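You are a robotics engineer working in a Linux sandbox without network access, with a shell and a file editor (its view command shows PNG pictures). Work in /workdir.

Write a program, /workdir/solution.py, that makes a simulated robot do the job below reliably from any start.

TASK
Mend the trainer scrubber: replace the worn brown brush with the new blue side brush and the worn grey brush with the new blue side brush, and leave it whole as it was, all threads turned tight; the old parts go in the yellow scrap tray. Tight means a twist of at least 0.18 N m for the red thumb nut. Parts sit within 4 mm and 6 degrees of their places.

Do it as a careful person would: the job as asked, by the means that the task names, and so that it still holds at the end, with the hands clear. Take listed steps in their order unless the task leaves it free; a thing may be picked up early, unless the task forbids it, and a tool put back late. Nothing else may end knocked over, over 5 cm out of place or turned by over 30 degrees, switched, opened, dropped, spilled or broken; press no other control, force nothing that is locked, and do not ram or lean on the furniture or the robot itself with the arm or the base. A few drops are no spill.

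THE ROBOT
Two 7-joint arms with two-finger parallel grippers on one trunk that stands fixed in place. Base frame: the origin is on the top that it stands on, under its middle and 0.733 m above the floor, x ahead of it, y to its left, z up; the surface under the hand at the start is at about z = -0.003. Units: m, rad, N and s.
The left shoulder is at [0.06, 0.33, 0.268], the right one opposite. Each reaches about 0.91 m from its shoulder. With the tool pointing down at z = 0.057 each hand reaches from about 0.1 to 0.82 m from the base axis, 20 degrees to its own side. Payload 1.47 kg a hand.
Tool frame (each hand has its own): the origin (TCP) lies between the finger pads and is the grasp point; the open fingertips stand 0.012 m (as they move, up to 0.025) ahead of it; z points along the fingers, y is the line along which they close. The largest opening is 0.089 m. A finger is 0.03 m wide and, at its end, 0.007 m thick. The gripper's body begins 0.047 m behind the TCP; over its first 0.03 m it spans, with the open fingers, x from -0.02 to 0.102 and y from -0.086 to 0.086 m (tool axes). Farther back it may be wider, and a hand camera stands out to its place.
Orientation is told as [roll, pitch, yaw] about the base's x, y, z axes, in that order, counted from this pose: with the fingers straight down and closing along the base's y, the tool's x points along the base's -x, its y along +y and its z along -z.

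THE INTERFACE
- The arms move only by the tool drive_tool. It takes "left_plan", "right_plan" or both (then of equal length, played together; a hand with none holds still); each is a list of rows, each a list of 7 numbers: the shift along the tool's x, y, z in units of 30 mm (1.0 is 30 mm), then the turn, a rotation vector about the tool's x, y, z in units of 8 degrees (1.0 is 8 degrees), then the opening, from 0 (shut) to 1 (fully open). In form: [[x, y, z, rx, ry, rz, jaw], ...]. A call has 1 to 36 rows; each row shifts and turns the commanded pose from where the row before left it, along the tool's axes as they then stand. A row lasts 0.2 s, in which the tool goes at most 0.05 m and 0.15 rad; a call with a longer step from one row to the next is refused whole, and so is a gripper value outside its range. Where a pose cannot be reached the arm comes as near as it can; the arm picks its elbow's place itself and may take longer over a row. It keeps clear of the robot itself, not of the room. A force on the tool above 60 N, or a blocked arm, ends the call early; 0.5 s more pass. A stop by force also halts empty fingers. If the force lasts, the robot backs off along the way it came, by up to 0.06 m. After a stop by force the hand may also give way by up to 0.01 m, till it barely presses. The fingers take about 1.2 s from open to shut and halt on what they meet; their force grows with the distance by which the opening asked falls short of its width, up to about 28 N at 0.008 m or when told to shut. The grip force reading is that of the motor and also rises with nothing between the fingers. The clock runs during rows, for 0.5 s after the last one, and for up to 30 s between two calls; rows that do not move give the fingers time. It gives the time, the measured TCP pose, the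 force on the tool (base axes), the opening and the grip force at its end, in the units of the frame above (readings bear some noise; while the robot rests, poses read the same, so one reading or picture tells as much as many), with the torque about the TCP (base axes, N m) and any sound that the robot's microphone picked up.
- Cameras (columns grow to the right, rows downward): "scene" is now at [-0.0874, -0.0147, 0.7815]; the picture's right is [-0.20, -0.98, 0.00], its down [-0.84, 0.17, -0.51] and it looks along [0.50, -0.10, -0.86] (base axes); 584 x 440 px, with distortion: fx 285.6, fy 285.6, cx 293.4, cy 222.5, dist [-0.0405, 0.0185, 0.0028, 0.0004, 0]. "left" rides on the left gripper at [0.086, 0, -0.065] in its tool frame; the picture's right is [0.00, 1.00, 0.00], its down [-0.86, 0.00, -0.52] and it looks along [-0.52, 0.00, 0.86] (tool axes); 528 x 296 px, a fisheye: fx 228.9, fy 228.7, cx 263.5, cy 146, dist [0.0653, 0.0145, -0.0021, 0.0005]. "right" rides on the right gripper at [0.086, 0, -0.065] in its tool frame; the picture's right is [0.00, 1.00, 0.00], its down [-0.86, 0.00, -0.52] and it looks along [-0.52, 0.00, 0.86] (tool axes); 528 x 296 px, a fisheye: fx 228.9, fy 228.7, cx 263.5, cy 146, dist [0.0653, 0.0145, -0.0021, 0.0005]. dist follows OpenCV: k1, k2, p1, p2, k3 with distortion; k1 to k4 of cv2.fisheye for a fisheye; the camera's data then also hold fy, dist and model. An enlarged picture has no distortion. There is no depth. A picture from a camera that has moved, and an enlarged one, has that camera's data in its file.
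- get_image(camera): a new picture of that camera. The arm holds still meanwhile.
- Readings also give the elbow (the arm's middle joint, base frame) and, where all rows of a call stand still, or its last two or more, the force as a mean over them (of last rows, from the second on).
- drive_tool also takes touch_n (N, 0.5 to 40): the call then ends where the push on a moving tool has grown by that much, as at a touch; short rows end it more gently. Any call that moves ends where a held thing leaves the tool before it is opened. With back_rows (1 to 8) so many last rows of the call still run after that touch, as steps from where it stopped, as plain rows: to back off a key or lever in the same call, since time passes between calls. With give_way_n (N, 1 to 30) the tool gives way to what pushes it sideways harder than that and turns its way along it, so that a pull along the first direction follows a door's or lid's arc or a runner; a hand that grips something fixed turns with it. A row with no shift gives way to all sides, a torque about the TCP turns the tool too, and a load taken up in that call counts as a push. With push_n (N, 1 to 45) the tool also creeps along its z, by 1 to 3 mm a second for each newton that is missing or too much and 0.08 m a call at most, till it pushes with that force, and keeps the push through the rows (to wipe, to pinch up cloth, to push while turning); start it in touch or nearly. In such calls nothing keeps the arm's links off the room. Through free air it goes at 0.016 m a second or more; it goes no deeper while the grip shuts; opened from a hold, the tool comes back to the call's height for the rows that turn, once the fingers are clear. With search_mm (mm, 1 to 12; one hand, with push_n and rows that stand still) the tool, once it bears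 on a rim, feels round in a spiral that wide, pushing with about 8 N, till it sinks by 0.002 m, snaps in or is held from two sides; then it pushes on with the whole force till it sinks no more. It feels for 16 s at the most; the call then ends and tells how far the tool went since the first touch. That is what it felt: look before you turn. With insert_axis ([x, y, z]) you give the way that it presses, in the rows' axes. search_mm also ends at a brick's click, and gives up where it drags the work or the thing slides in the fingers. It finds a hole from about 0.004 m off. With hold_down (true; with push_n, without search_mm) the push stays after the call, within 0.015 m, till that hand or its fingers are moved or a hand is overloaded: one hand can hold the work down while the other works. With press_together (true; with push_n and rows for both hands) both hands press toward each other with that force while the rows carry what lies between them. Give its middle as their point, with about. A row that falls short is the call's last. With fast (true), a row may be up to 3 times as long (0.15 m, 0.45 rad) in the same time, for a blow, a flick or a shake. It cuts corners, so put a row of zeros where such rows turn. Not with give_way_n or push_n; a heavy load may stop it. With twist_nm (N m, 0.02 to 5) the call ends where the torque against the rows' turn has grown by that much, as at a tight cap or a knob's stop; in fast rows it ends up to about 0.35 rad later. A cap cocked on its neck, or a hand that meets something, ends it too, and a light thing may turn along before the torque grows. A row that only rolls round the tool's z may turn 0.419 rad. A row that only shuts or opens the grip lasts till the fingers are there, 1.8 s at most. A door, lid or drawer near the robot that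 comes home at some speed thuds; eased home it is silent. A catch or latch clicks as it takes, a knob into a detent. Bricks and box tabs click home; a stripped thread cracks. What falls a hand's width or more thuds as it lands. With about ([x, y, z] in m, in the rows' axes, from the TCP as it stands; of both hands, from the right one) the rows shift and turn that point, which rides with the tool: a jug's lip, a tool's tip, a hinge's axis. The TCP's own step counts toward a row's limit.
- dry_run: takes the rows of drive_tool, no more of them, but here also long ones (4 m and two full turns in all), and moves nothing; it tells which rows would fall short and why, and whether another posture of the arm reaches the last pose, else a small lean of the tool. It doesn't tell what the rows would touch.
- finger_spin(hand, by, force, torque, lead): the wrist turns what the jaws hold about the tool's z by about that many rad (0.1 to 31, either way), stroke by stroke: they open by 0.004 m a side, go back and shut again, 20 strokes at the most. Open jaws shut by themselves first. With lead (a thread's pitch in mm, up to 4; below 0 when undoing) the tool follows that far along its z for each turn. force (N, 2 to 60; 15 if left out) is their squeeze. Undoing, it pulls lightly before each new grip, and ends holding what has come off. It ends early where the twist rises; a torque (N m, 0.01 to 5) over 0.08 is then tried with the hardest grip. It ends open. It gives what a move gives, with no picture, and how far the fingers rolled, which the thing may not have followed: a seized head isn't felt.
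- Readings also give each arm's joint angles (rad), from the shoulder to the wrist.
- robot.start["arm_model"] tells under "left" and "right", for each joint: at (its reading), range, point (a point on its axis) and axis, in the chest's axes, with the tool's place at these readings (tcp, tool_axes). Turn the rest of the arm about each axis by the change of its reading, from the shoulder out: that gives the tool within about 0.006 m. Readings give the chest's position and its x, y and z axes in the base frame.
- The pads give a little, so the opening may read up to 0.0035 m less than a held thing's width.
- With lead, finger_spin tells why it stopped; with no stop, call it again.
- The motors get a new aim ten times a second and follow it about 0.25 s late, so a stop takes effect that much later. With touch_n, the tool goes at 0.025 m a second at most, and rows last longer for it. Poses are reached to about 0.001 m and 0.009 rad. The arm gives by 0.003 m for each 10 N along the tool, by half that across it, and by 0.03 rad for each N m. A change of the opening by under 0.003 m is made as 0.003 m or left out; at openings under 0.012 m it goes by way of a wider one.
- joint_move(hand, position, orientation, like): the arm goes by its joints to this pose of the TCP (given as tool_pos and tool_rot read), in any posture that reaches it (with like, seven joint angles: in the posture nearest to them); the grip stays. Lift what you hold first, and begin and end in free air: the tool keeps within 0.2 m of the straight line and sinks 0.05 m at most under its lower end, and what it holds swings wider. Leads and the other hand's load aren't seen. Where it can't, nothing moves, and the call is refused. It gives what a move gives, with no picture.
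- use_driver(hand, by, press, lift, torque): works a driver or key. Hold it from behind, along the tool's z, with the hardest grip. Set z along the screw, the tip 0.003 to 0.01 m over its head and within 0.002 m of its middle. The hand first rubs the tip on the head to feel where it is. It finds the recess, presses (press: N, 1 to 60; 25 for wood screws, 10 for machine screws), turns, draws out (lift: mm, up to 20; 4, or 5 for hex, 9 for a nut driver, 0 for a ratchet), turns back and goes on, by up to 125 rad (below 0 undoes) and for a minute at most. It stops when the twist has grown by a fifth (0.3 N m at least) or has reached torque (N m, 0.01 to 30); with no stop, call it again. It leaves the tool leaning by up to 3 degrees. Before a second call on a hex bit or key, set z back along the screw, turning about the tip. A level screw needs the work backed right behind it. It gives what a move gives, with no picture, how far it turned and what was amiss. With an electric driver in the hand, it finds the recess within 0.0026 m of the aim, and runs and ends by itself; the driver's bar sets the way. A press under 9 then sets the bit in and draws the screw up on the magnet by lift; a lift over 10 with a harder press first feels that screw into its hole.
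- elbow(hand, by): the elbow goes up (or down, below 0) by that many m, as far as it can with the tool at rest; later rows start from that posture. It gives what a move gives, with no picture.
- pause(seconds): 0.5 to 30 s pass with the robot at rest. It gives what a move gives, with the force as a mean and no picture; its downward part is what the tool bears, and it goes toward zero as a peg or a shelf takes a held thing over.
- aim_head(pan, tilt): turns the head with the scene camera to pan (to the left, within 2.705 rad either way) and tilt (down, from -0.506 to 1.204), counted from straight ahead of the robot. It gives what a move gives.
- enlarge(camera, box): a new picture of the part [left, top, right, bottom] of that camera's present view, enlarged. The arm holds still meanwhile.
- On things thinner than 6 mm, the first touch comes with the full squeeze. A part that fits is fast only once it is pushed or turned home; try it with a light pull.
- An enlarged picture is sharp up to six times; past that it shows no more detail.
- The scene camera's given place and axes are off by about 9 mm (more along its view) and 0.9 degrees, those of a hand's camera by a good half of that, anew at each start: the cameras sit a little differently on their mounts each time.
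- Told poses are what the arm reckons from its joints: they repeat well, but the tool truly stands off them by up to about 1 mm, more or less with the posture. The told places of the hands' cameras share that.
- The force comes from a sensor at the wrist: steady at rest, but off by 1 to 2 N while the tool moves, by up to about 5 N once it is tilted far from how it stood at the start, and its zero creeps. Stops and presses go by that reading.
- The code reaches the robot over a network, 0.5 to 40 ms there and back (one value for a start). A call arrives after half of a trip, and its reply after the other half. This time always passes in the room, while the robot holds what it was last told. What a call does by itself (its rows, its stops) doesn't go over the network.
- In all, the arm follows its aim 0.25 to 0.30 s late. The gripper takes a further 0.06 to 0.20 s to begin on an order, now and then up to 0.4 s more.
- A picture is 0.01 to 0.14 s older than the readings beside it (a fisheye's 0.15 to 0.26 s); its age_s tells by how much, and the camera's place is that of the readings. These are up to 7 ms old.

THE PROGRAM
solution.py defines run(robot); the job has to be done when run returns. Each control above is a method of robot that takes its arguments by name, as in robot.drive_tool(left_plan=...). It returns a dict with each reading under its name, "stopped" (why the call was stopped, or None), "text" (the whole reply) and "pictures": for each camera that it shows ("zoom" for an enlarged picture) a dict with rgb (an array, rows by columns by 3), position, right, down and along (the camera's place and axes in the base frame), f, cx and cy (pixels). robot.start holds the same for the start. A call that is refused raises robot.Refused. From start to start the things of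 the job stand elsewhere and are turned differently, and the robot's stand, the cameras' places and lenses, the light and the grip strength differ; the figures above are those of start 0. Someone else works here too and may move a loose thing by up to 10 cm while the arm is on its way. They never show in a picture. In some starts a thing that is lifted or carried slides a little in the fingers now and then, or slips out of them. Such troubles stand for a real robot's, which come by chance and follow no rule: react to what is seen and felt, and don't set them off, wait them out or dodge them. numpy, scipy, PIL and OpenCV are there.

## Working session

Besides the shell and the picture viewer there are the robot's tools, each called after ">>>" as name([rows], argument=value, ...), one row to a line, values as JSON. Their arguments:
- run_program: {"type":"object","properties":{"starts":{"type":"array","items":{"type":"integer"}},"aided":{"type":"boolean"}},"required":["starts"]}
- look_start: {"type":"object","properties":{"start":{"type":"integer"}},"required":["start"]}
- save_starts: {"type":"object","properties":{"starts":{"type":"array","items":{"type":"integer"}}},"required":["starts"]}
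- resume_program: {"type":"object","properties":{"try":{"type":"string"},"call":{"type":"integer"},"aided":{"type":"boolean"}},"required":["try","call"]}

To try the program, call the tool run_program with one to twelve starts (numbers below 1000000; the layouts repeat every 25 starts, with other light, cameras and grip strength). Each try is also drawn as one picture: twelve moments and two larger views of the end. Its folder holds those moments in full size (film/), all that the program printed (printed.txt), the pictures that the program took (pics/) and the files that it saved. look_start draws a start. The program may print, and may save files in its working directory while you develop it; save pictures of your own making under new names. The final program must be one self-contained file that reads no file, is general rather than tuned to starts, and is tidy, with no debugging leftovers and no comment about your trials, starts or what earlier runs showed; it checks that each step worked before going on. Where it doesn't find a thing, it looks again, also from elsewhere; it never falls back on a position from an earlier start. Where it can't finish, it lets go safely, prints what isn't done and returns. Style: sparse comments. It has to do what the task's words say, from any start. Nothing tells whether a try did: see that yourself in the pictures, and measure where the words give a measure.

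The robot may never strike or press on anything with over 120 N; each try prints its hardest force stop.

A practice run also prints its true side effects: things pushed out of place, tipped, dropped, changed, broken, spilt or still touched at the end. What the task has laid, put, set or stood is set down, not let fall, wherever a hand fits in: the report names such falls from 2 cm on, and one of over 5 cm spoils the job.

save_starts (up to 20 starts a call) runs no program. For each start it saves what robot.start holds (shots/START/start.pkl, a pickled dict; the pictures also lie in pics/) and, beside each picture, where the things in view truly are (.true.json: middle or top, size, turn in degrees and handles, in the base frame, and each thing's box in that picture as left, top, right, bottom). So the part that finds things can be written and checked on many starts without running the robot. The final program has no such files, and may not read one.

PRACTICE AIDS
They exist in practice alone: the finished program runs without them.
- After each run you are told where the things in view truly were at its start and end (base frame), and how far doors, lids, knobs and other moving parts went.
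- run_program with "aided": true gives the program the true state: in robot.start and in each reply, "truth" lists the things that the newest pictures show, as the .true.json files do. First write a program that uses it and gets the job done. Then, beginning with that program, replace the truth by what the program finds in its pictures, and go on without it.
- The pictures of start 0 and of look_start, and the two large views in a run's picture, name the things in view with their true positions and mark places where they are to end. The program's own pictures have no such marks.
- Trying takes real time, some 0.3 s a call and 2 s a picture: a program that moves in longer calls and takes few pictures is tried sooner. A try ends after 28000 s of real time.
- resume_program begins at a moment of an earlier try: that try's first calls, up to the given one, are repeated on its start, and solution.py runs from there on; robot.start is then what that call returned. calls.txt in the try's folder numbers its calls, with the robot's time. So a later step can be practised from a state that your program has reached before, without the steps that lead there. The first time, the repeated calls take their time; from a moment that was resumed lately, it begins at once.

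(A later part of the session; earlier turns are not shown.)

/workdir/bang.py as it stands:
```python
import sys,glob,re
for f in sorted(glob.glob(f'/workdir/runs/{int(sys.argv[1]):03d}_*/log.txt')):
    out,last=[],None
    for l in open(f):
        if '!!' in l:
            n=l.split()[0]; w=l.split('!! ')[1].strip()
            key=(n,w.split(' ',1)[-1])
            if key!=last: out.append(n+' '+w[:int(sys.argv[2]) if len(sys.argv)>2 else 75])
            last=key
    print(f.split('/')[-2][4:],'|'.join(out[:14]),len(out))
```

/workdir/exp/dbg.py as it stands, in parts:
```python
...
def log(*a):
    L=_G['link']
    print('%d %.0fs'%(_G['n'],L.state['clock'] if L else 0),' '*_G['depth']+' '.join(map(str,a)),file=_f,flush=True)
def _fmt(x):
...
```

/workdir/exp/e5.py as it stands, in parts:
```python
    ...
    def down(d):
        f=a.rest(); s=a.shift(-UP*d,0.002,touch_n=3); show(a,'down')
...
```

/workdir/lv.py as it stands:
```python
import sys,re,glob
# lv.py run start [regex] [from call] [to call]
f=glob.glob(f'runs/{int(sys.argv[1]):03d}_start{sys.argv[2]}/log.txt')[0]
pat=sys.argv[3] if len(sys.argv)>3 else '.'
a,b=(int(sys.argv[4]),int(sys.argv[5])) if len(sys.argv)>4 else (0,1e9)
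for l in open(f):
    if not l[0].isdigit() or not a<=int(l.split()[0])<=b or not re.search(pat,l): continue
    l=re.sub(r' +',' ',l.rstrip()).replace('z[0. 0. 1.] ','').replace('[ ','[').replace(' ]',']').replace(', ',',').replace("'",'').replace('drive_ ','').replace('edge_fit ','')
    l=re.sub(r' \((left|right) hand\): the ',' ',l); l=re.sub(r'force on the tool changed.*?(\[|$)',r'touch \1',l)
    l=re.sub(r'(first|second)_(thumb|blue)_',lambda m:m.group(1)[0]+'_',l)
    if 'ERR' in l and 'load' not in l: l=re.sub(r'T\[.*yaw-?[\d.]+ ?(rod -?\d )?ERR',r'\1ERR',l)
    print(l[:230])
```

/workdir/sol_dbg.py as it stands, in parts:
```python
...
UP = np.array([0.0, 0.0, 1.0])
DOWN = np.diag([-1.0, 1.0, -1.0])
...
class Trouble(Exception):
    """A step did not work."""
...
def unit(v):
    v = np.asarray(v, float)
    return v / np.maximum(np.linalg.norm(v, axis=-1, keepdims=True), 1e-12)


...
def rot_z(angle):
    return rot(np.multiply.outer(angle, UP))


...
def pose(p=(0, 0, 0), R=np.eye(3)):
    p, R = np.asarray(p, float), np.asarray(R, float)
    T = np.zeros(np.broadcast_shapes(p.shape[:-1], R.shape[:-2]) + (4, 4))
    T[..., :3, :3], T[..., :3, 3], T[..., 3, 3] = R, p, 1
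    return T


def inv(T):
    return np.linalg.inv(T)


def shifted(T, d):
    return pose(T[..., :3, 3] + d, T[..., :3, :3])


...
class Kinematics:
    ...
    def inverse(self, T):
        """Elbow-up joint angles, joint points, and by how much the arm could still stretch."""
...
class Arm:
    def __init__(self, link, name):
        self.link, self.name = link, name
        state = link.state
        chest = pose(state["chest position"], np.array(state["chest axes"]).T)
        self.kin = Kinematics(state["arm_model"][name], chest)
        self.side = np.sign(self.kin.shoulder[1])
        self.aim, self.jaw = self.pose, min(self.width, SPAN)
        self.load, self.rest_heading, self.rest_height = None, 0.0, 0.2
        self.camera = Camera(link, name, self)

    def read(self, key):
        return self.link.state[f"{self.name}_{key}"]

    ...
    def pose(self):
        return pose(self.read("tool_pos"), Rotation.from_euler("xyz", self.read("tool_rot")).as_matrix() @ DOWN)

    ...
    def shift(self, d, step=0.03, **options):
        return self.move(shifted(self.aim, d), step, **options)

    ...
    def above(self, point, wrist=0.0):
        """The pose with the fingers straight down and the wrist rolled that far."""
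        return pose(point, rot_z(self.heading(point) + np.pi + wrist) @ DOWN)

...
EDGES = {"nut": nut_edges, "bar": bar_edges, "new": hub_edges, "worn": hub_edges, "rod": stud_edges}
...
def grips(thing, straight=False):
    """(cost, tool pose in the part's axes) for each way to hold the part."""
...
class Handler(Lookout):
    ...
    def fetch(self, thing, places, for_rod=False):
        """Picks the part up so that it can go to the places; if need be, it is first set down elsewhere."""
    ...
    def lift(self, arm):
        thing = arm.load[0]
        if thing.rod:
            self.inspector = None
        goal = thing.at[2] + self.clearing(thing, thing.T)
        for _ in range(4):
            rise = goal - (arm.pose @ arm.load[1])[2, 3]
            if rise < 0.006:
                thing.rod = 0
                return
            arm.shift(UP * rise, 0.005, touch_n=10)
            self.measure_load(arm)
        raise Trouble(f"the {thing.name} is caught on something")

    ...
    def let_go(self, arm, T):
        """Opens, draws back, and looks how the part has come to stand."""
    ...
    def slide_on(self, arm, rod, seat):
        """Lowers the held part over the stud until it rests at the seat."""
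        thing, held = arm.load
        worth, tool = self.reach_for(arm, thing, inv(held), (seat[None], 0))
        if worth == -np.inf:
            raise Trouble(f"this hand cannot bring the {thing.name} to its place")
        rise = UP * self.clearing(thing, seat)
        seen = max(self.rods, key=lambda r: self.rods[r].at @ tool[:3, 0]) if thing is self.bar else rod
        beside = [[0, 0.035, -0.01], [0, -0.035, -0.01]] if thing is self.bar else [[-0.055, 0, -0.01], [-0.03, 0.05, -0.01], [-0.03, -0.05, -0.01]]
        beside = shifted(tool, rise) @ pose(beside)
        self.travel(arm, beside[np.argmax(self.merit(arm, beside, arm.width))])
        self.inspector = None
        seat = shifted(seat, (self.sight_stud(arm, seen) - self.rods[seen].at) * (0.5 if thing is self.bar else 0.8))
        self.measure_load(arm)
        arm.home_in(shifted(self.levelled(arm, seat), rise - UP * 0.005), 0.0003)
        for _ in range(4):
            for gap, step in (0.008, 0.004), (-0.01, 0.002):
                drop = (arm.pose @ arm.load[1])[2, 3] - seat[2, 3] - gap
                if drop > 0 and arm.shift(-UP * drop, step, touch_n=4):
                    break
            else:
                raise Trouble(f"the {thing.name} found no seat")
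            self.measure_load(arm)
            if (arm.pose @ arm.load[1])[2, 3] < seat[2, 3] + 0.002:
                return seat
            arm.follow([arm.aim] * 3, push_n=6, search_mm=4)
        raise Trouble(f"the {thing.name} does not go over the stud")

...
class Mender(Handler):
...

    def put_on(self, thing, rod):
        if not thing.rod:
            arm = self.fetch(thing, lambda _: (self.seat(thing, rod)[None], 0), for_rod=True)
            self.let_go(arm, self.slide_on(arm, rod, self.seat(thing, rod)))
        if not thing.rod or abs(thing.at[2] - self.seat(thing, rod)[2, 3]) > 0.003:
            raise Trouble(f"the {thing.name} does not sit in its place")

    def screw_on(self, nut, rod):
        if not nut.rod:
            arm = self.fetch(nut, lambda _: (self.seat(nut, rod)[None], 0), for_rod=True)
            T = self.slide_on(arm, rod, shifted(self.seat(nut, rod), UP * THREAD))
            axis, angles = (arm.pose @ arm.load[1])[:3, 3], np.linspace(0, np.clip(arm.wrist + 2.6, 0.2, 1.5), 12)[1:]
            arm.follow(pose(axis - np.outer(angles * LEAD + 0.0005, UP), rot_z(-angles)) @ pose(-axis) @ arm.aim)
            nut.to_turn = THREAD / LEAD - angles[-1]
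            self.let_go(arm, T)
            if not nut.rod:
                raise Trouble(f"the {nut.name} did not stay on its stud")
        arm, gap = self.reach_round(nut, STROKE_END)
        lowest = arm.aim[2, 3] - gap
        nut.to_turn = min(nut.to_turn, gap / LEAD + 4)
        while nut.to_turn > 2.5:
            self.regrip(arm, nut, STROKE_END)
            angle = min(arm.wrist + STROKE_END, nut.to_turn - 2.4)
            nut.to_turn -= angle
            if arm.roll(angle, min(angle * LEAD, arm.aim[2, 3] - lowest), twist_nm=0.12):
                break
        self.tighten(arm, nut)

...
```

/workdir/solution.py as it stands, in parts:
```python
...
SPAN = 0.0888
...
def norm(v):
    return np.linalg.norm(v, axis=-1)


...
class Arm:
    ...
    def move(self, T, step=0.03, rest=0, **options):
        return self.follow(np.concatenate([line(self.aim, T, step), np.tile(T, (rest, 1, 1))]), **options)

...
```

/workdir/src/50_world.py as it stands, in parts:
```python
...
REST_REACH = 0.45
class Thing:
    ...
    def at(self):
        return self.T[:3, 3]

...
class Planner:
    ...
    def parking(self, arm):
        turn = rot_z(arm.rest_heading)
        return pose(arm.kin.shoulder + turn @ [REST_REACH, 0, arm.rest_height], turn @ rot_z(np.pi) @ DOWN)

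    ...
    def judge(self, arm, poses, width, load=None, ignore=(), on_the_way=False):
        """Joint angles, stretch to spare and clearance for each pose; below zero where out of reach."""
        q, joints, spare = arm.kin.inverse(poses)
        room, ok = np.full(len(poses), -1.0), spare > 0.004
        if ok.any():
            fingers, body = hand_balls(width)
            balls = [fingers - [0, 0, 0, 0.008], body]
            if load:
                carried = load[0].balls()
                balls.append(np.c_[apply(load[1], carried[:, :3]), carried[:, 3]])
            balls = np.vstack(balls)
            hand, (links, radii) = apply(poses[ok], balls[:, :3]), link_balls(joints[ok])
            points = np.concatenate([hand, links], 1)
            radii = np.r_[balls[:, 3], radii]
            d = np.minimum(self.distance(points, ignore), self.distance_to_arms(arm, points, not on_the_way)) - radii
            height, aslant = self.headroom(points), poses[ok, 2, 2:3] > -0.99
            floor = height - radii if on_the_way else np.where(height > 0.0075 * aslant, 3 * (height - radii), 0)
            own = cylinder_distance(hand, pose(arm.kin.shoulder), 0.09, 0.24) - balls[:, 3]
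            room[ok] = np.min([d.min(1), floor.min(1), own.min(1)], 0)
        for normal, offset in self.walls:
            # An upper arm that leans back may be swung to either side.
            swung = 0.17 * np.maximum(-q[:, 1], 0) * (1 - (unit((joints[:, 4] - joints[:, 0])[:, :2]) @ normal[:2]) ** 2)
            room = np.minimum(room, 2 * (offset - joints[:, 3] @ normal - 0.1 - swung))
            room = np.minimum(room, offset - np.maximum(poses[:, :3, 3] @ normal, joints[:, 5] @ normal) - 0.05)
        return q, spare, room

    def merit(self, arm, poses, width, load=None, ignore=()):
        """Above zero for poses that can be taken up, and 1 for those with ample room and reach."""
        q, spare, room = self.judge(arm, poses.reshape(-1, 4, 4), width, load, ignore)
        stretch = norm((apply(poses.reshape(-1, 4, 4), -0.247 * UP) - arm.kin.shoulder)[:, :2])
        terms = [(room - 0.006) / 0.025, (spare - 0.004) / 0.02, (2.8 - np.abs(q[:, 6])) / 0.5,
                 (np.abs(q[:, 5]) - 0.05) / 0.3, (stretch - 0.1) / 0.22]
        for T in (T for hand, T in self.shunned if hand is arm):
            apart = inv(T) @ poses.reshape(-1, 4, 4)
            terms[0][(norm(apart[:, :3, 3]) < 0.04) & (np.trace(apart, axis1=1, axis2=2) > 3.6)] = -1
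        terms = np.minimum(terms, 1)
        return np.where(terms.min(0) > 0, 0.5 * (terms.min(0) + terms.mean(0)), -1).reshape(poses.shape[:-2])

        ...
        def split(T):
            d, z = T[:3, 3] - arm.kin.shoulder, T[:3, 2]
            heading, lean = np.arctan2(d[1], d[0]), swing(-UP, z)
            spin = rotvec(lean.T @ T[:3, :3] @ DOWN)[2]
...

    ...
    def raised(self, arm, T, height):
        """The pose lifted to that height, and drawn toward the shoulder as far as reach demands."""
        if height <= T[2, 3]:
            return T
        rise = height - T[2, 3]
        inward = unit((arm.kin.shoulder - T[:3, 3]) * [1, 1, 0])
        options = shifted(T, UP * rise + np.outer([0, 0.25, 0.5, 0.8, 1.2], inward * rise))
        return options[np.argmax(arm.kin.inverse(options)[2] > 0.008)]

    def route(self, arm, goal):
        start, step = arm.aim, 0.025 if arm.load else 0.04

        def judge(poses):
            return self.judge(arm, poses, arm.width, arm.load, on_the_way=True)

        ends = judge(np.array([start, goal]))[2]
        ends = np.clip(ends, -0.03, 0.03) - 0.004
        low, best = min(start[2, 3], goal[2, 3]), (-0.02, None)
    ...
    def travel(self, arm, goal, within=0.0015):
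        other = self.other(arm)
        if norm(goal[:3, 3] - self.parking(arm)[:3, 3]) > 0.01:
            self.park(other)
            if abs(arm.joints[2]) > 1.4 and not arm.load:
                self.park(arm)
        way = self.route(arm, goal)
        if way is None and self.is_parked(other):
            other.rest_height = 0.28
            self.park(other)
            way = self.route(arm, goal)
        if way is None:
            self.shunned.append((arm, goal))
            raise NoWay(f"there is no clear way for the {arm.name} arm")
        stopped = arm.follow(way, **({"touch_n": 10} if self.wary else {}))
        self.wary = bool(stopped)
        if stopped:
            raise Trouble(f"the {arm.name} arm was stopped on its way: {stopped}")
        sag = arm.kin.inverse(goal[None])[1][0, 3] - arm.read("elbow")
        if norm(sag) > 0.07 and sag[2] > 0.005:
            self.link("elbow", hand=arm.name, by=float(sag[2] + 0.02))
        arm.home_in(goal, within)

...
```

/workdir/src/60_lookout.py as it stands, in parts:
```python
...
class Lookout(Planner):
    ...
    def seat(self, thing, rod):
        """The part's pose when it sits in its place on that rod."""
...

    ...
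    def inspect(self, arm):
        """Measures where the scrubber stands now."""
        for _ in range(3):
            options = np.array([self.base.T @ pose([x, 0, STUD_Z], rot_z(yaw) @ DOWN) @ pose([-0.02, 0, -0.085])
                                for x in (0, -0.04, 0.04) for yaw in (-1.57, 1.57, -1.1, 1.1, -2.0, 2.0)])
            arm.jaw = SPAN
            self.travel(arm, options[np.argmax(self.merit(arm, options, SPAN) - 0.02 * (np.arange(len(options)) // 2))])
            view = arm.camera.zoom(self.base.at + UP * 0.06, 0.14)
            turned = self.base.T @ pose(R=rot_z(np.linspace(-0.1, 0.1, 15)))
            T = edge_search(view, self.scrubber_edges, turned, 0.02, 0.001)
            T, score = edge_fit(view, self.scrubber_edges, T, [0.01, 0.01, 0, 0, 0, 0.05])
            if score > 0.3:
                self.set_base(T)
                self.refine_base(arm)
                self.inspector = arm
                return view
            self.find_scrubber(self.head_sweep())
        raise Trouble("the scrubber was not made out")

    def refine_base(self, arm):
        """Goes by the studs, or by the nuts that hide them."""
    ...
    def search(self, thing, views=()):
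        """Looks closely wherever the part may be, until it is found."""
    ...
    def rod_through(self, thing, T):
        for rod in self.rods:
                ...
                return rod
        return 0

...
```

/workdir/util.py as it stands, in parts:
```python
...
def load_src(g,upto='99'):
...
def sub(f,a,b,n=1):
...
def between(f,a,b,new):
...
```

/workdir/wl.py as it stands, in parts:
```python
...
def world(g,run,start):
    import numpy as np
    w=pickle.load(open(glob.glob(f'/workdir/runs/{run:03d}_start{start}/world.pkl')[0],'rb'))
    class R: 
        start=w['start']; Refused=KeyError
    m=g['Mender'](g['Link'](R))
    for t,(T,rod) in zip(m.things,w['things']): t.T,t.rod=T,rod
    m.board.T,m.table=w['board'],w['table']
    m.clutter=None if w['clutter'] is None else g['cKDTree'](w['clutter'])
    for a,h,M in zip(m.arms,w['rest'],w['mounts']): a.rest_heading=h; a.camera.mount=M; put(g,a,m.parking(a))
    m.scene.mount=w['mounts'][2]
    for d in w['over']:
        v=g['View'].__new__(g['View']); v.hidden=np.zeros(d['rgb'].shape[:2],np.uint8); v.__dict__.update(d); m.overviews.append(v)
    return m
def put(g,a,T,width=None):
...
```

```bash
cd /workdir; grep -c search_mm runs/01[6-8]*/log.txt runs/02*/log.txt | grep -v ':0' | tr '\n' ' '; python lv.py 24 11 '\. r' 408 560 | grep -B1 search_mm | cut -c1-175 | head -8; sed -n 10,28p src/10_geom.py; python lv.py 24 34 '\. |measure =|!!|pick_up' 528 560 | cut -c1-170 | head -16
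```

```text
runs/016_start0/log.txt:2 runs/016_start3/log.txt:5 runs/016_start7/log.txt:2 runs/016_start8/log.txt:3 runs/017_start1/log.txt:5 runs/017_start17/log.txt:5 runs/017_start2/log.txt:1 runs/017_start24/log.txt:4 runs/017_start4/log.txt:8 runs/017_start5/log.txt:1 runs/017_start7/log.txt:5 runs/018_start30/log.txt:1 runs/018_start36/log.txt:1 runs/018_start38/log.txt:1 runs/018_start40/log.txt:2 runs/018_start41/log.txt:2 runs/018_start43/log.txt:1 runs/018_start46/log.txt:1 runs/018_start47/log.txt:1 runs/020_start30/log.txt:2 runs/020_start37/log.txt:2 runs/024_start10/log.txt:3 runs/024_start11/log.txt:7 runs/024_start20/log.txt:2 runs/024_start31/log.txt:1 runs/024_start34/log.txt:4 runs/024_start40/log.txt:3 runs/024_start43/log.txt:1 runs/024_start46/log.txt:2 from scipy.spatial.transform import Rotation

UP = np.array([0.0, 0.0, 1.0])
DOWN = np.diag([-1.0, 1.0, -1.0])
SPAN = 0.0888

# Sizes of the parts. Heights on the scrubber count from its underside.
NUT_R, NUT_H = 0.016, 0.017
PITCH, THREAD = 0.00125, 0.0075
BAR = np.array([0.184, 0.026, 0.015])
BRUSH_R, WORN_R, BRUSH_H = 0.028, 0.025, 0.101
HUB_R, FOOT_R, BORE_R, HOLE_R = 0.014, 0.02, 0.007, 0.005
PLATE, MAT = np.array([0.22, 0.13, 0.018]), np.array([0.07, 0.12, 0.09])
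ROD_X, SHOULDER_Z, STUD_Z = 0.072, 0.121, 0.149
SEAT_Z = SHOULDER_Z + BAR[2]
TRAY = np.array([0.14, 0.2, 0.04])
BOARD = np.array([0.52, 0.23, 0.012])


528 840s < nut_edges = (T[0.5667 -0.0136 0.149] yaw0.0,0.558)
528 840s < nut_edges = (T[0.5667 -0.0136 0.149] yaw0.0,0.5603)
529 840s < stud_edges = (T[0.4226 -0.0094 0.0791] yaw178.5,0.546)
529 840s < inspect = View ERR base [-0.3 -0.5 1.1] yaw -0.7 tilt 0/0.0
529 840s > pick_up s_nut left T[0. 0. 0.0181] z[0. 0. -1.] yaw180.0 T[0.5338 -0.1699 0.0194] z[-0. -0. -1.] yaw-16.0
529 840s > travel left T[0.5338 -0.1699 0.0744] z[-0. -0. -1.] yaw-16.0
534 849s < nut_edges = (T[0.5332 -0.1702 0.0007] yaw-136.0,0.6192)
534 849s < measure = True rod 0 ERR nut [0.2 0.8 0.7] yaw 107.0 tilt 0/0.0
537 853s . l {touch_n: 4} [0.5333,-0.1703,0.0267] F [0.2,-0.4,0.7] T [0.13,0.04,0.04] w 0.0518 j [-0.098,0.496] row 7 touch 
537 853s !! pick_up the hand met something on its way down to the second thumb nut
537 853s !! fetch the hand met something on its way down to the second thumb nut
537 853s !! screw_on the hand met something on its way down to the second thumb nut
540 858s . l {touch_n: 6} [0.5329,-0.17,0.0469] F [0.2,-0.6,0.1] T [0.1,0.03,0.03] w 0.0621 j [-0.094,0.492]
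540 858s > travel left T[0.4952 0.0085 0.2386] z[0. 0. -1.] yaw-91.6
543 862s < scrubber_edges = (T[0.4948 -0.0116 0.0046] yaw178.5,0.5929)
544 862s < nut_edges = (T[0.5669 -0.0133 0.1485] yaw0.0,0.5593)
```

```bash
cd /workdir; python - <<'E'
import re,glob,numpy as np
for f in sorted(glob.glob('runs/02[04]*/log.txt')):
    L=open(f).read().split('\n'); part=None; out=[]
    for i,l in enumerate(L):
        if '> pick_up' in l: part=l.split()[4].split('_')[-1]
        if '> slide_on' in l: seat=np.array(re.search(r'T\[([^\]]*)\]',l)[1].split(),float)
        if '< measure_load' in l and 'edge_fit' in L[i-1]: P=np.array(re.search(r'T\[([^\]]*)\]',L[i-1])[1].split(),float)
        if '. drive_' in l:
            g=re.search(r'\} (\[.*?\]) F (\[.*?\])',l); p,F=np.array(eval(g[1])),eval(g[2])
            if 'search_mm' in l: out.append('%s h%.0f F%s d%s'%(part,(P-seat)[2]*1e3,str(F0).replace(' ',''),str(((p-p0)*1e3).round(0).astype(int).tolist()).replace(' ','')))
            p0,F0=p,F
    print(f[5:16],'; '.join(out))
E
```

```text
020_start30 brush h19 F[1.8,0.2,-1.7] d[1,-1,-17]; nut h4 F[-0.3,-0.6,0.4] d[-1,-1,-4]
020_start37 brush h31 F[-0.2,0.8,-1.6] d[-1,0,-32]; nut h3 F[-0.4,0.7,0.3] d[-1,1,-4]
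024_start10 brush h57 F[1.6,-0.5,-0.5] d[0,-2,-57]; nut h4 F[-0.2,0.6,0.6] d[-1,1,-4]; nut h5 F[-0.6,0.9,0.6] d[-1,0,-4]
024_start11 brush h104 F[0.7,0.1,-0.1] d[1,0,-78]; brush h70 F[1.4,0.0,-0.3] d[-5,-7,-70]; brush h78 F[3.2,1.7,-1.4] d[-7,6,-77]; brush h38 F[1.0,1.0,-0.6] d[-8,-4,-37]; brush h66 F[1.2,0.7,-0.3] d[-8,2,-64]; brush h15 F[1.5,0.1,-0.2] d[-10,2,-14]; brush h49 F[2.2,1.5,-0.9] d[-3,-3,-47]
024_start20 brush h30 F[-0.1,0.4,-0.3] d[0,0,-30]; nut h4 F[-0.2,0.1,-0.4] d[0,-1,-4]
024_start31 nut h3 F[-0.1,-0.3,-0.1] d[-1,0,-4]
024_start34 brush h26 F[-0.5,0.0,-1.1] d[-1,-2,-26]; brush h33 F[-1.0,-0.1,-0.6] d[-1,1,-33]; nut h4 F[0.1,-0.5,0.1] d[0,0,-3]; nut h4 F[-0.9,-0.1,-0.3] d[-1,-1,-3]
024_start40 brush h55 F[-1.2,-0.3,-0.5] d[-1,0,-55]; brush h15 F[-0.6,-0.3,-0.4] d[0,0,-15]; nut h4 F[-0.5,-1.0,1.0] d[-1,0,-4]
024_start43 bar h27 F[0.1,-0.4,-0.9] d[1,0,-28]
024_start46 brush h49 F[-0.4,0.5,-0.5] d[-1,1,-49]; nut h4 F[0.4,-0.1,0.8] d[-1,-1,-4]
```

```bash
cd /workdir; python - <<'E'
from util import *
between('70','''        for _ in range(4):
            for gap, step in (0.008''','''            else:
                raise Trouble(f"the {thing.name} found no seat")''','''        # Once it is over the stud, a part may rub on its way down.
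        legs = (max(rise[2] - 0.023, 0.008), 0.003, 4), (0.008, 0.004, 11), (-0.01, 0.002, 4 if thing in self.nuts else 7)
        for _ in range(4):
            for gap, step, force in legs:
                drop = (arm.pose @ arm.load[1])[2, 3] - seat[2, 3] - gap
                if drop > 0.0015 and arm.shift(-UP * drop, step, touch_n=force):
                    break
''')
sub('70','''            if (arm.pose @ arm.load[1])[2, 3] < seat[2, 3] + 0.002:
                return seat
''','''            off = (arm.pose @ arm.load[1] - seat)[:3, 3]
            if off[2] < 0.002:
                return shifted(seat, off * [1, 1, 0])
''')
sub('60','''                self.refine_base(arm)
''','''                self.refine_base(arm)
                for thing in self.things:
                    if thing.kind in EDGES and not thing.rod and thing.T is not None and thing.lost_at is None:
                        thing.rod = self.rod_through(thing, thing.T)
''')
between('80','    def put_on','    def screw_on','''    def put_on(self, thing, rod):
        def seated():
            return thing.rod and abs(thing.at[2] - self.seat(thing, rod)[2, 3]) < 0.004

        if thing.rod:
            self.search(thing)
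        if not seated():
            arm = self.fetch(thing, lambda _: (self.seat(thing, rod)[None], 0), for_rod=True)
            self.let_go(arm, self.slide_on(arm, rod, self.seat(thing, rod)))
        if not seated():
            raise Trouble(f"the {thing.name} does not sit in its place")

''')
sub('50','''turn @ [REST_REACH, 0, arm.rest_height]''','''turn @ [REST_REACH - 0.8 * arm.rest_rise, 0, 0.2 + arm.rest_rise]''')
sub('50','other.rest_height = 0.28','other.rest_rise = 0.08')
sub('20','self.rest_heading, self.rest_height = None, 0.0, 0.2','self.rest_heading, self.rest_rise = None, 0.0, 0.0')
between('50','''        """The pose lifted to that height''','    def route','''        """The pose lifted to that height, and moved toward or from the shoulder as reach and room demand."""
        if height <= T[2, 3]:
            return T
        rise = height - T[2, 3]
        inward = unit((arm.kin.shoulder - T[:3, 3]) * [1, 1, 0])
        options = shifted(T, UP * rise + np.outer([0, 0.25, -0.25, 0.5, -0.5, 0.8, 1.2], inward * rise))
        q, joints, spare = arm.kin.inverse(options)
        return options[np.argmax(np.where(spare > 0.008, np.minimum(self.wall_room(options, q, joints), 0.02), -1))]

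''')
between('50','''        for normal, offset in self.walls:''','''    def merit''','''        return q, spare, np.minimum(room, self.wall_room(poses, q, joints))

    def wall_room(self, poses, q, joints):
        room, outward = np.ones(len(poses)), unit((joints[:, 4] - joints[:, 0]) * [1, 1, 0])
        for normal, offset in self.walls:
            # An upper arm that leans back may be swung to either side.
            swung = 0.17 * np.maximum(-q[:, 1], 0) * (1 - (outward @ normal) ** 2)
            room = np.minimum(room, 2 * (offset - joints[:, 3] @ normal - 0.1 - swung))
            room = np.minimum(room, offset - np.maximum(poses[:, :3, 3] @ normal, joints[:, 5] @ normal) - 0.05)
        return room

''')
E
cat > t_r.py <<'E'
from wl import *
load_src(globals())
m=world(globals(),24,43)
L,R=m.arms
g=grips(m.nuts[0])[0][1]
for z in 0.02,0.041,0.08,0.12,0.16,0.2,0.25,0.3:
    T=L.above(np.array([0.1453,-0.0019,z]),0); q,j,s=L.kin.inverse(T[None]); print(z,q[0,1].round(2),m.wall_room(T[None],q,j),m.judge(L,T[None],0.03,on_the_way=True)[2])
for t in m.worn+m.new: t.T=None;t.rod=0
m.nuts[1].rod=0
put(globals(),L,L.above(np.array([0.1453,-0.0019,0.0413]),0),0.0315); L.load=m.nuts[1],inv(g)
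r=m.route(L,pose([0.4877,0.0445,0.204],rot_z(np.radians(-29.1+180))@DOWN)); print(None if r is None else r[::3,:3,3].round(2).tolist())
L.load=None
for a in m.arms:
    put(globals(),a,m.parking(a),0.08)
for a in m.arms:
    a.rest_rise=0.08; print(m.judge(a,m.parking(a)[None],0.08), m.route(a,m.parking(a)) is not None)
E
python t_r.py
```

```text
0.02 0.06 [1.] [0.0126]
0.041 -0.02 [1.] [0.0336]
0.08 -0.15 [1.] [0.0386]
0.12 -0.26 [1.] [0.0386]
0.16 -0.34 [1.] [0.0386]
0.2 -0.4 [1.] [0.0393]
0.25 -0.45 [1.] [0.0525]
0.3 -0.47 [1.] [0.0702]
[[0.15, -0.0, 0.06], [0.15, -0.0, 0.13], [0.15, -0.0, 0.2], [0.19, 0.0, 0.22], [0.27, 0.01, 0.22], [0.34, 0.02, 0.22], [0.41, 0.03, 0.22], [0.49, 0.04, 0.22]]
(array([[-0.0005, -0.0184,  0.    ,  1.0868,  0.0001,  2.0732,  0.    ]]), array([0.0376]), array([0.2197])) True
(array([[ 0.0005, -0.0183,  0.    ,  1.0869,  0.0002,  2.0732,  0.0003]]), array([0.0376]), array([0.2197])) True
```

```bash
cd /workdir; sed -i "s/^    m.scene.mount=w\['mounts'\]\[2\]/    m.scene.mount=w['mounts'][2]; m.find_walls()/" wl.py; python t_r.py
```

```text
0.02 0.06 [0.2135] [0.0126]
0.041 -0.02 [0.1697] [0.0336]
0.08 -0.15 [0.0932] [0.0386]
0.12 -0.26 [0.0278] [0.0278]
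0.16 -0.34 [-0.0227] [-0.0227]
0.2 -0.4 [-0.0587] [-0.0587]
0.25 -0.45 [-0.0855] [-0.0855]
0.3 -0.47 [-0.0951] [-0.0951]
[[0.15, -0.01, 0.06], [0.15, -0.02, 0.13], [0.16, -0.04, 0.2], [0.2, -0.05, 0.22], [0.26, -0.05, 0.22], [0.32, -0.04, 0.22], [0.38, -0.02, 0.22], [0.45, 0.02, 0.22], [0.49, 0.04, 0.2]]
(array([[-0.0005, -0.0184,  0.    ,  1.0868,  0.0001,  2.0732,  0.    ]]), array([0.0376]), array([0.0721])) True
(array([[ 0.0005, -0.0183,  0.    ,  1.0869,  0.0002,  2.0732,  0.0003]]), array([0.0376]), array([0.2197])) True
```

```bash
cd /workdir; python - <<'E'
import re,glob,numpy as np
starts=set()
for f in sorted(glob.glob('runs/0*/log.txt')):
    L=open(f).read().split('\n'); part=None; out=[]
    if len(L)>500: starts.add(f.split('start')[1].split('/')[0])
    for i,l in enumerate(L):
        if '> pick_up' in l or '> unscrew' in l: part=l.split()[4]
        if '. drive_' in l and 'left the tool' in l: out.append((l.split()[0],part,re.search(r'\} (\[.*?\])',l)[1]))
    if out: print(f[5:16],out)
print(len(starts))
E
```

```text
016_start0/ [('341', 'first_blue_brush', '[0.2692, 0.2162, 0.1109]')]
016_start1/ [('240', 'second_thumb_nut', '[0.3786, 0.0415, 0.2594]')]
016_start2/ [('276', 'worn_brown_brush', '[0.4235, 0.117, 0.2124]')]
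017_start2/ [('204', 'second_thumb_nut', '[0.3853, -0.208, 0.2222]')]
017_start24 [('218', 'second_thumb_nut', '[0.1401, 0.0209, 0.0574]')]
017_start7/ [('211', 'second_thumb_nut', '[0.5968, -0.1138, 0.0529]'), ('466', 'tie_bar', '[0.4108, -0.0304, 0.1925]')]
018_start43 [('204', 'second_thumb_nut', '[0.2584, 0.0183, 0.2229]')]
024_start43 [('143', 'first_thumb_nut', '[0.2854, 0.0155, 0.1675]'), ('297', 'first_blue_brush', '[0.2954, -0.0553, 0.2398]')]
27
```

```bash
cd /workdir; cat > exp/drop.py <<'E'

_DROP={'bar':0.6,'worn':0.4,'new':0.2,'nut':0.0}
_follow=Arm.follow; _D={'n':0,'rng':None}
def _follow_drop(self,poses,**o):
    if _D['rng'] is None: _D['rng']=np.random.default_rng(int(abs(self.pose[0,3])*1e6+abs(self.pose[2,3])*1e4))
    rng=_D['rng']
    if self.load and len(poses)>8 and not o and _D['n']<3 and rng.random()<_DROP[self.load[0].kind]:
        _D['n']+=1; k=min(rng.integers(1,len(poses)-3),30)
        rows=self.rows(np.asarray(poses[:k+3]))
        for r in rows[-3:]: r[6]=min(1,(self.width+0.02)/SPAN)
        self.link('drive_tool',**{self.name+'_plan':rows}); self.aim=self.pose; self.jaw=0
        _follow(self,[self.aim]); log('!! DROP',_fmt(self.load[0]),self.pose[:3,3])
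        if self.width<0.01: raise Trouble('slip')
        return self.move(poses[-1])
    return _follow(self,poses,**o)
Arm.follow=_follow_drop
E
cat src/*.py exp/dbg.py exp/drop.py > solution.py; python -c "import solution"; rm -f log.txt; python - <<'E'
import re,glob,numpy as np
for f in sorted(glob.glob('runs/0*/log.txt')):
    if f[5:8] in('019',): continue
    L=open(f).read().split('\n'); out=[]; last={}
    for i,l in enumerate(L):
        if '> measure ' in l: part=l.split()[-1]
        if '> lift' in l: last.pop(part,None) if 'part' in dir() else 0
        if '< measure ' in l and 'True' in l:
            p=np.array(re.search(r'T\[([^\]]*)\]',l)[1].split(),float)
            if part in last and np.linalg.norm((p-last[part])[:2])>0.015: out.append((l.split()[0],part,(p-last[part]).round(3).tolist()))
            last[part]=p
    if out: print(f[5:16],out[:3])
E
```

```text
017_start1/ [('316', 'first_blue_brush', [0.062, -0.03, 0.012])]
017_start4/ [('594', 'second_blue_brush', [-0.021, 0.02, -0.023])]
017_start7/ [('535', 'first_thumb_nut', [-0.044, 0.089, 0.002])]
018_start41 [('288', 'first_blue_brush', [-0.028, 0.054, -0.0])]
020_start30 [('497', 'first_thumb_nut', [-0.047, -0.065, 0.001])]
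024_start43 [('344', 'first_blue_brush', [-0.052, -0.07, 0.001])]
```

>>> run_program(starts=[11,43,13,16,6,22,17,15], aided=true)

```text
start 11: the program ran to its end; ended at 1536 s after 525 calls; force stops 0; side effects: sc bar on the floor; picture: runs/025_start11/film.png
truly, at the start (base frame, m): trainer scrubber base middle [0.498, -0.042, 0.08], turned -6.0 degrees; silver tie bar middle [0.498, -0.042, 0.134], turned -6.0 degrees; blue side brush middle [0.29, -0.121, 0.056], turned -18.0 degrees; blue side brush middle [0.31, 0.034, 0.056], turned -6.0 degrees; red thumb nut middle [0.426, -0.034, 0.151], turned 35.0 degrees; red thumb nut middle [0.569, -0.05, 0.151], turned 25.0 degrees; worn brown brush middle [0.426, -0.034, 0.074], turned -6.0 degrees; worn grey brush middle [0.569, -0.05, 0.074], turned -6.0 degrees; scrap tray top [0.883, -0.068, -0.003], turned 12.0 degrees
truly, at the end (base frame, m): trainer scrubber base middle [0.498, -0.042, 0.08], turned -6.0 degrees; silver tie bar middle [0.289, -0.64, -0.729], turned 93.0 degrees; blue side brush middle [0.29, -0.121, 0.056], turned -18.0 degrees; blue side brush middle [0.31, 0.034, 0.056], turned -6.0 degrees; red thumb nut middle [0.18, -0.005, 0.002], turned 114.0 degrees; red thumb nut middle [0.279, 0.145, 0.002], turned 115.0 degrees; worn brown brush middle [0.426, -0.034, 0.074], turned -6.0 degrees; worn grey brush middle [0.57, -0.049, 0.074], turned -6.0 degrees; scrap tray top [0.883, -0.068, -0.003], turned 12.0 degrees; scrubber leaflet middle [0.626, 0.22, 0.126], turned -12.0 degrees
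Stopped: the tie bar was not found. Not done: take off the tie bar; put the worn brown brush in the tray; fit the first blue brush; put the worn grey brush in the tray; fit the second blue brush; put the tie bar back; screw the first thumb nut on tight; screw the second thumb nut on tight.

start 43: the program ran to its end; ended at 1555 s after 522 calls; force stops 0; side effects: sc bar on the floor; picture: runs/025_start43/film.png
truly, at the start (base frame, m): trainer scrubber base middle [0.465, 0.018, 0.077], turned 0.0 degrees; silver tie bar middle [0.465, 0.018, 0.131], turned 0.0 degrees; blue side brush middle [0.249, -0.122, 0.041], turned 116.0 degrees; blue side brush middle [0.468, -0.076, 0.053], turned -72.0 degrees; red thumb nut middle [0.393, 0.018, 0.147], turned 0.0 degrees; red thumb nut middle [0.537, 0.018, 0.149], turned -72.0 degrees; worn brown brush middle [0.393, 0.018, 0.071], turned 0.0 degrees; worn grey brush middle [0.537, 0.018, 0.071], turned 0.0 degrees; scrap tray top [0.835, 0.001, -0.005], turned -13.0 degrees; scrubber leaflet middle [0.55, 0.295, 0.123], turned -5.0 degrees; scrubber work board middle [0.455, 0.028, -0.003], turned 0.0 degrees
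truly, at the end (base frame, m): trainer scrubber base middle [0.465, 0.019, 0.077], turned 0.0 degrees; silver tie bar middle [0.043, -0.636, -0.726], turned -156.0 degrees; blue side brush middle [0.249, -0.122, 0.041], turned 116.0 degrees; blue side brush middle [0.469, -0.074, 0.053], turned -72.0 degrees; red thumb nut middle [0.265, 0.018, 0.011], turned -82.0 degrees; red thumb nut middle [0.145, 0.019, -0.001], turned 80.0 degrees; worn brown brush middle [0.393, 0.019, 0.071], turned 0.0 degrees; worn grey brush middle [0.537, 0.018, 0.071], turned 0.0 degrees; scrap tray top [0.835, 0.001, -0.005], turned -13.0 degrees; scrubber leaflet middle [0.55, 0.295, 0.123], turned -5.0 degrees
Stopped: the tie bar was not found. Not done: take off the tie bar; put the worn brown brush in the tray; fit the first blue brush; put the worn grey brush in the tray; fit the second blue brush; put the tie bar back; screw the first thumb nut on tight; screw the second thumb nut on tight.

start 13: the program ran to its end; ended at 630 s after 324 calls; force stops 0; side effects: worn brush1 was dropped, not set down; picture: runs/025_start13/film.png
truly, at the start (base frame, m): trainer scrubber base middle [0.498, 0.069, 0.085], turned 7.0 degrees; silver tie bar middle [0.498, 0.069, 0.139], turned 7.0 degrees; blue side brush middle [0.291, -0.039, 0.061], turned -87.0 degrees; blue side brush middle [0.342, 0.048, 0.061], turned -102.0 degrees; red thumb nut middle [0.427, 0.061, 0.155], turned 7.0 degrees; red thumb nut middle [0.57, 0.078, 0.155], turned 7.0 degrees; worn brown brush middle [0.427, 0.061, 0.079], turned 7.0 degrees; worn grey brush middle [0.57, 0.078, 0.079], turned 7.0 degrees; scrap tray top [0.877, 0.112, 0.003], turned 18.0 degrees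; scrubber leaflet middle [0.446, 0.37, 0.131], turned 7.0 degrees; scrubber work board middle [0.487, 0.078, 0.005], turned 7.0 degrees
truly, at the end (base frame, m): trainer scrubber base middle [0.498, 0.07, 0.085], turned 7.0 degrees; silver tie bar middle [0.519, -0.17, 0.006], turned 3.0 degrees; blue side brush middle [0.291, -0.039, 0.061], turned -87.0 degrees; blue side brush middle [0.342, 0.048, 0.061], turned -102.0 degrees; red thumb nut middle [0.181, 0.035, 0.007], turned -38.0 degrees; red thumb nut middle [0.347, -0.189, 0.007], turned -80.0 degrees; worn brown brush middle [0.595, 0.262, 0.023], turned -101.0 degrees; worn grey brush middle [0.57, 0.077, 0.079], turned 7.0 degrees; scrap tray top [0.877, 0.112, 0.003], turned 18.0 degrees; scrubber leaflet middle [0.446, 0.37, 0.131], turned 7.0 degrees
Stopped: no hand gets at the worn brown brush. Not done: put the worn brown brush in the tray; fit the first blue brush; put the worn grey brush in the tray; fit the second blue brush; put the tie bar back; screw the first thumb nut on tight; screw the second thumb nut on tight.

start 16: the program ran to its end; ended at 1552 s after 525 calls; force stops 0; side effects: none; picture: runs/025_start16/film.png
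truly, at the start (base frame, m): trainer scrubber base middle [0.487, 0.014, 0.086], turned 1.0 degrees; silver tie bar middle [0.487, 0.014, 0.14], turned 1.0 degrees; blue side brush middle [0.278, -0.128, 0.05], turned -127.0 degrees; blue side brush middle [0.319, 0.034, 0.062], turned -173.0 degrees; red thumb nut middle [0.415, 0.013, 0.159], turned -49.0 degrees; red thumb nut middle [0.559, 0.016, 0.157], turned 153.0 degrees; worn brown brush middle [0.415, 0.013, 0.08], turned 1.0 degrees; worn grey brush middle [0.559, 0.016, 0.08], turned 1.0 degrees; scrap tray top [0.877, 0.03, 0.004], turned -20.0 degrees; scrubber leaflet middle [0.534, 0.305, 0.133], turned 0.0 degrees
truly, at the end (base frame, m): trainer scrubber base middle [0.487, 0.014, 0.086], turned 1.0 degrees; silver tie bar middle [0.49, -0.189, 0.013], turned 9.0 degrees; blue side brush middle [0.278, -0.128, 0.05], turned -127.0 degrees; blue side brush middle [0.319, 0.034, 0.062], turned -173.0 degrees; red thumb nut middle [0.169, 0.009, 0.008], turned 148.0 degrees; red thumb nut middle [0.243, 0.17, 0.008], turned 141.0 degrees; worn brown brush middle [0.415, 0.012, 0.08], turned 1.0 degrees; worn grey brush middle [0.559, 0.016, 0.08], turned 1.0 degrees; scrap tray top [0.877, 0.03, 0.004], turned -20.0 degrees; scrubber leaflet middle [0.534, 0.305, 0.133], turned 0.0 degrees
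Stopped: the tie bar was not found. Not done: take off the tie bar; put the worn brown brush in the tray; fit the first blue brush; put the worn grey brush in the tray; fit the second blue brush; put the tie bar back; screw the first thumb nut on tight; screw the second thumb nut on tight.

start 6: the program ran to its end; ended at 1127 s after 686 calls; force stops 0; side effects: worn brush1 was dropped, not set down; picture: runs/025_start6/film.png
truly, at the start (base frame, m): trainer scrubber base middle [0.515, -0.064, 0.081], turned 174.0 degrees; silver tie bar middle [0.515, -0.064, 0.135], turned 174.0 degrees; blue side brush middle [0.73, 0.015, 0.057], turned 48.0 degrees; blue side brush middle [0.703, -0.138, 0.057], turned 174.0 degrees; red thumb nut middle [0.587, -0.071, 0.152], turned 48.0 degrees; red thumb nut middle [0.443, -0.056, 0.152], turned -151.0 degrees; worn brown brush middle [0.587, -0.071, 0.075], turned 174.0 degrees; worn grey brush middle [0.443, -0.056, 0.075], turned 174.0 degrees; scrap tray top [0.161, -0.055, -0.002], turned 179.0 degrees; scrubber leaflet middle [0.471, -0.333, 0.127], turned 176.0 degrees; scrubber work board middle [0.524, -0.075, 0.0], turned 174.0 degrees; yellow scrap tray middle [0.161, -0.055, 0.014], turned 179.0 degrees
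truly, at the end (base frame, m): trainer scrubber base middle [0.515, -0.065, 0.081], turned 174.0 degrees; silver tie bar middle [0.516, -0.065, 0.135], turned -6.0 degrees; blue side brush middle [0.586, -0.073, 0.075], turned 138.0 degrees; blue side brush middle [0.443, -0.057, 0.075], turned -59.0 degrees; red thumb nut middle [0.586, -0.073, 0.151], turned 85.0 degrees; red thumb nut middle [0.443, -0.057, 0.151], turned -117.0 degrees; worn brown brush middle [0.17, -0.004, 0.023], turned -128.0 degrees; worn grey brush middle [0.162, -0.106, 0.049], turned 150.0 degrees; scrap tray top [0.165, -0.055, -0.002], turned 178.0 degrees; scrubber leaflet middle [0.471, -0.333, 0.127], turned 176.0 degrees
The scrubber is mended.

start 22: the program ran to its end; ended at 991 s after 617 calls; force stops 0; side effects: none; picture: runs/025_start22/film.png
truly, at the start (base frame, m): trainer scrubber base middle [0.356, 0.121, 0.08], turned -95.0 degrees; silver tie bar middle [0.356, 0.121, 0.134], turned -95.0 degrees; blue side brush middle [0.336, 0.371, 0.056], turned 81.0 degrees; blue side brush middle [0.398, 0.276, 0.056], turned -78.0 degrees; red thumb nut middle [0.362, 0.193, 0.15], turned -95.0 degrees; red thumb nut middle [0.349, 0.05, 0.15], turned -95.0 degrees; worn brown brush middle [0.362, 0.193, 0.074], turned -95.0 degrees; worn grey brush middle [0.349, 0.05, 0.074], turned -95.0 degrees; scrap tray top [0.348, -0.266, -0.003], turned -89.0 degrees
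truly, at the end (base frame, m): trainer scrubber base middle [0.356, 0.121, 0.08], turned -95.0 degrees; silver tie bar middle [0.356, 0.121, 0.134], turned -95.0 degrees; blue side brush middle [0.363, 0.193, 0.074], turned 101.0 degrees; blue side brush middle [0.349, 0.049, 0.074], turned -174.0 degrees; red thumb nut middle [0.362, 0.193, 0.15], turned -175.0 degrees; red thumb nut middle [0.349, 0.05, 0.15], turned 176.0 degrees; worn brown brush middle [0.299, -0.266, 0.048], turned -115.0 degrees; worn grey brush middle [0.396, -0.266, 0.048], turned -90.0 degrees; scrap tray top [0.348, -0.266, -0.003], turned -89.0 degrees
The scrubber is mended.

start 17: the program ran to its end; ended at 1141 s after 704 calls; force stops 0; side effects: none; picture: runs/025_start17/film.png
truly, at the start (base frame, m): trainer scrubber base middle [0.312, -0.155, 0.078], turned -40.0 degrees; silver tie bar middle [0.312, -0.155, 0.132], turned -40.0 degrees; blue side brush middle [0.101, -0.037, 0.054], turned -165.0 degrees; blue side brush middle [0.177, 0.013, 0.054], turned -116.0 degrees; red thumb nut middle [0.257, -0.108, 0.149], turned 43.0 degrees; red thumb nut middle [0.367, -0.201, 0.149], turned -117.0 degrees; worn brown brush middle [0.257, -0.108, 0.072], turned -40.0 degrees; worn grey brush middle [0.367, -0.201, 0.072], turned -40.0 degrees; scrap tray top [0.625, -0.372, -0.005], turned -13.0 degrees; scrubber leaflet middle [0.523, 0.038, 0.124], turned -39.0 degrees; scrubber work board middle [0.31, -0.141, -0.003], turned -40.0 degrees; yellow scrap tray middle [0.625, -0.372, 0.011], turned -13.0 degrees
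truly, at the end (base frame, m): trainer scrubber base middle [0.312, -0.155, 0.078], turned -40.0 degrees; silver tie bar middle [0.312, -0.156, 0.132], turned -40.0 degrees; blue side brush middle [0.366, -0.202, 0.072], turned 13.0 degrees; blue side brush middle [0.257, -0.109, 0.072], turned -78.0 degrees; red thumb nut middle [0.257, -0.108, 0.148], turned -180.0 degrees; red thumb nut middle [0.366, -0.202, 0.148], turned -90.0 degrees; worn brown brush middle [0.614, -0.418, 0.046], turned -102.0 degrees; worn grey brush middle [0.635, -0.323, 0.046], turned -28.0 degrees; scrap tray top [0.625, -0.372, -0.005], turned -13.0 degrees; scrubber leaflet middle [0.523, 0.038, 0.124], turned -39.0 degrees
The scrubber is mended.

start 15: the program ran to its end; ended at 1030 s after 641 calls; force stops 0; side effects: none; picture: runs/025_start15/film.png
truly, at the start (base frame, m): trainer scrubber base middle [0.466, 0.042, 0.081], turned 5.0 degrees; silver tie bar middle [0.466, 0.042, 0.135], turned 5.0 degrees; blue side brush middle [0.229, -0.068, 0.057], turned 112.0 degrees; blue side brush middle [0.268, 0.035, 0.057], turned -75.0 degrees; red thumb nut middle [0.394, 0.037, 0.151], turned 5.0 degrees; red thumb nut middle [0.538, 0.048, 0.153], turned -118.0 degrees; worn brown brush middle [0.394, 0.037, 0.075], turned 5.0 degrees; worn grey brush middle [0.538, 0.048, 0.075], turned 5.0 degrees; scrap tray top [0.826, 0.112, -0.002], turned 19.0 degrees; scrubber work board middle [0.455, 0.051, 0.0], turned 5.0 degrees; scrubber leaflet middle [0.491, 0.491, 0.119], turned -1.0 degrees
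truly, at the end (base frame, m): trainer scrubber base middle [0.467, 0.043, 0.081], turned 5.0 degrees; silver tie bar middle [0.468, 0.042, 0.135], turned 5.0 degrees; blue side brush middle [0.396, 0.037, 0.075], turned 130.0 degrees; blue side brush middle [0.539, 0.048, 0.075], turned -93.0 degrees; red thumb nut middle [0.395, 0.037, 0.151], turned -77.0 degrees; red thumb nut middle [0.539, 0.049, 0.151], turned 18.0 degrees; worn brown brush middle [0.791, 0.152, 0.049], turned -26.0 degrees; worn grey brush middle [0.823, 0.056, 0.049], turned -41.0 degrees; scrap tray top [0.826, 0.112, -0.002], turned 19.0 degrees; scrubber leaflet middle [0.491, 0.491, 0.119], turned -1.0 degrees
The scrubber is mended.
```

```bash
cd /workdir; sed -i "s/if '!!' in l:/if '!!' in l and 'SOUND' not in l and not l.endswith(' slip\\\\n') and not ('WALLGAP' in l and float(l.split()[5])>0.003):/; s/out\[:14\]/out[:7]/" bang.py; python bang.py 25 60
```

```text
start11 233 DROP tie_bar [ 0.4717 -0.1552  0.1949]|290 search the tie bar was not found|348 search the tie bar was not found|405 search the tie bar was not found|464 search the tie bar was not found|522 search the tie bar was not found 6
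start13 251 DROP tie_bar [ 0.4867 -0.0558  0.1983]|281 DROP worn_brown_brush [0.6162 0.109  0.2795]|293 fetch no hand gets at the worn brown brush|300 fetch no hand gets at the worn brown brush|307 fetch no hand gets at the worn brown brush|314 fetch no hand gets at the worn brown brush|321 fetch no hand gets at the worn brown brush 7
start15 235 DROP tie_bar [ 0.4475 -0.0741  0.2229]|261 pick_up the hand met something on its way down to the worn b|377 pick_up the second blue brush is not in the fingers as it sh|437 DROP tie_bar [ 0.4549 -0.1208  0.1636] 4
start16 235 DROP tie_bar [ 0.4759 -0.0772  0.1999]|292 search the tie bar was not found|349 search the tie bar was not found|407 search the tie bar was not found|464 search the tie bar was not found|522 search the tie bar was not found 6
start17 369 pick_up the second blue brush is not in the fingers as it sh|408 DROP second_blue_brush [ 0.1556 -0.0782  0.2505]|496 DROP tie_bar [ 0.3551 -0.3366  0.2211] 3
start22 278 DROP worn_brown_brush [0.3629 0.1923 0.3992] 1
start43 231 DROP tie_bar [ 0.4099 -0.1125  0.2209]|289 search the tie bar was not found|346 search the tie bar was not found|405 search the tie bar was not found|462 search the tie bar was not found|519 search the tie bar was not found 6
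start6 260 DROP worn_brown_brush [ 0.1634 -0.0066  0.1658]|286 travel a part slipped out of the left hand|422 DROP second_blue_brush [ 0.5653 -0.1258  0.2575]|480 DROP tie_bar [ 0.5088 -0.0778  0.223 ] 4
```

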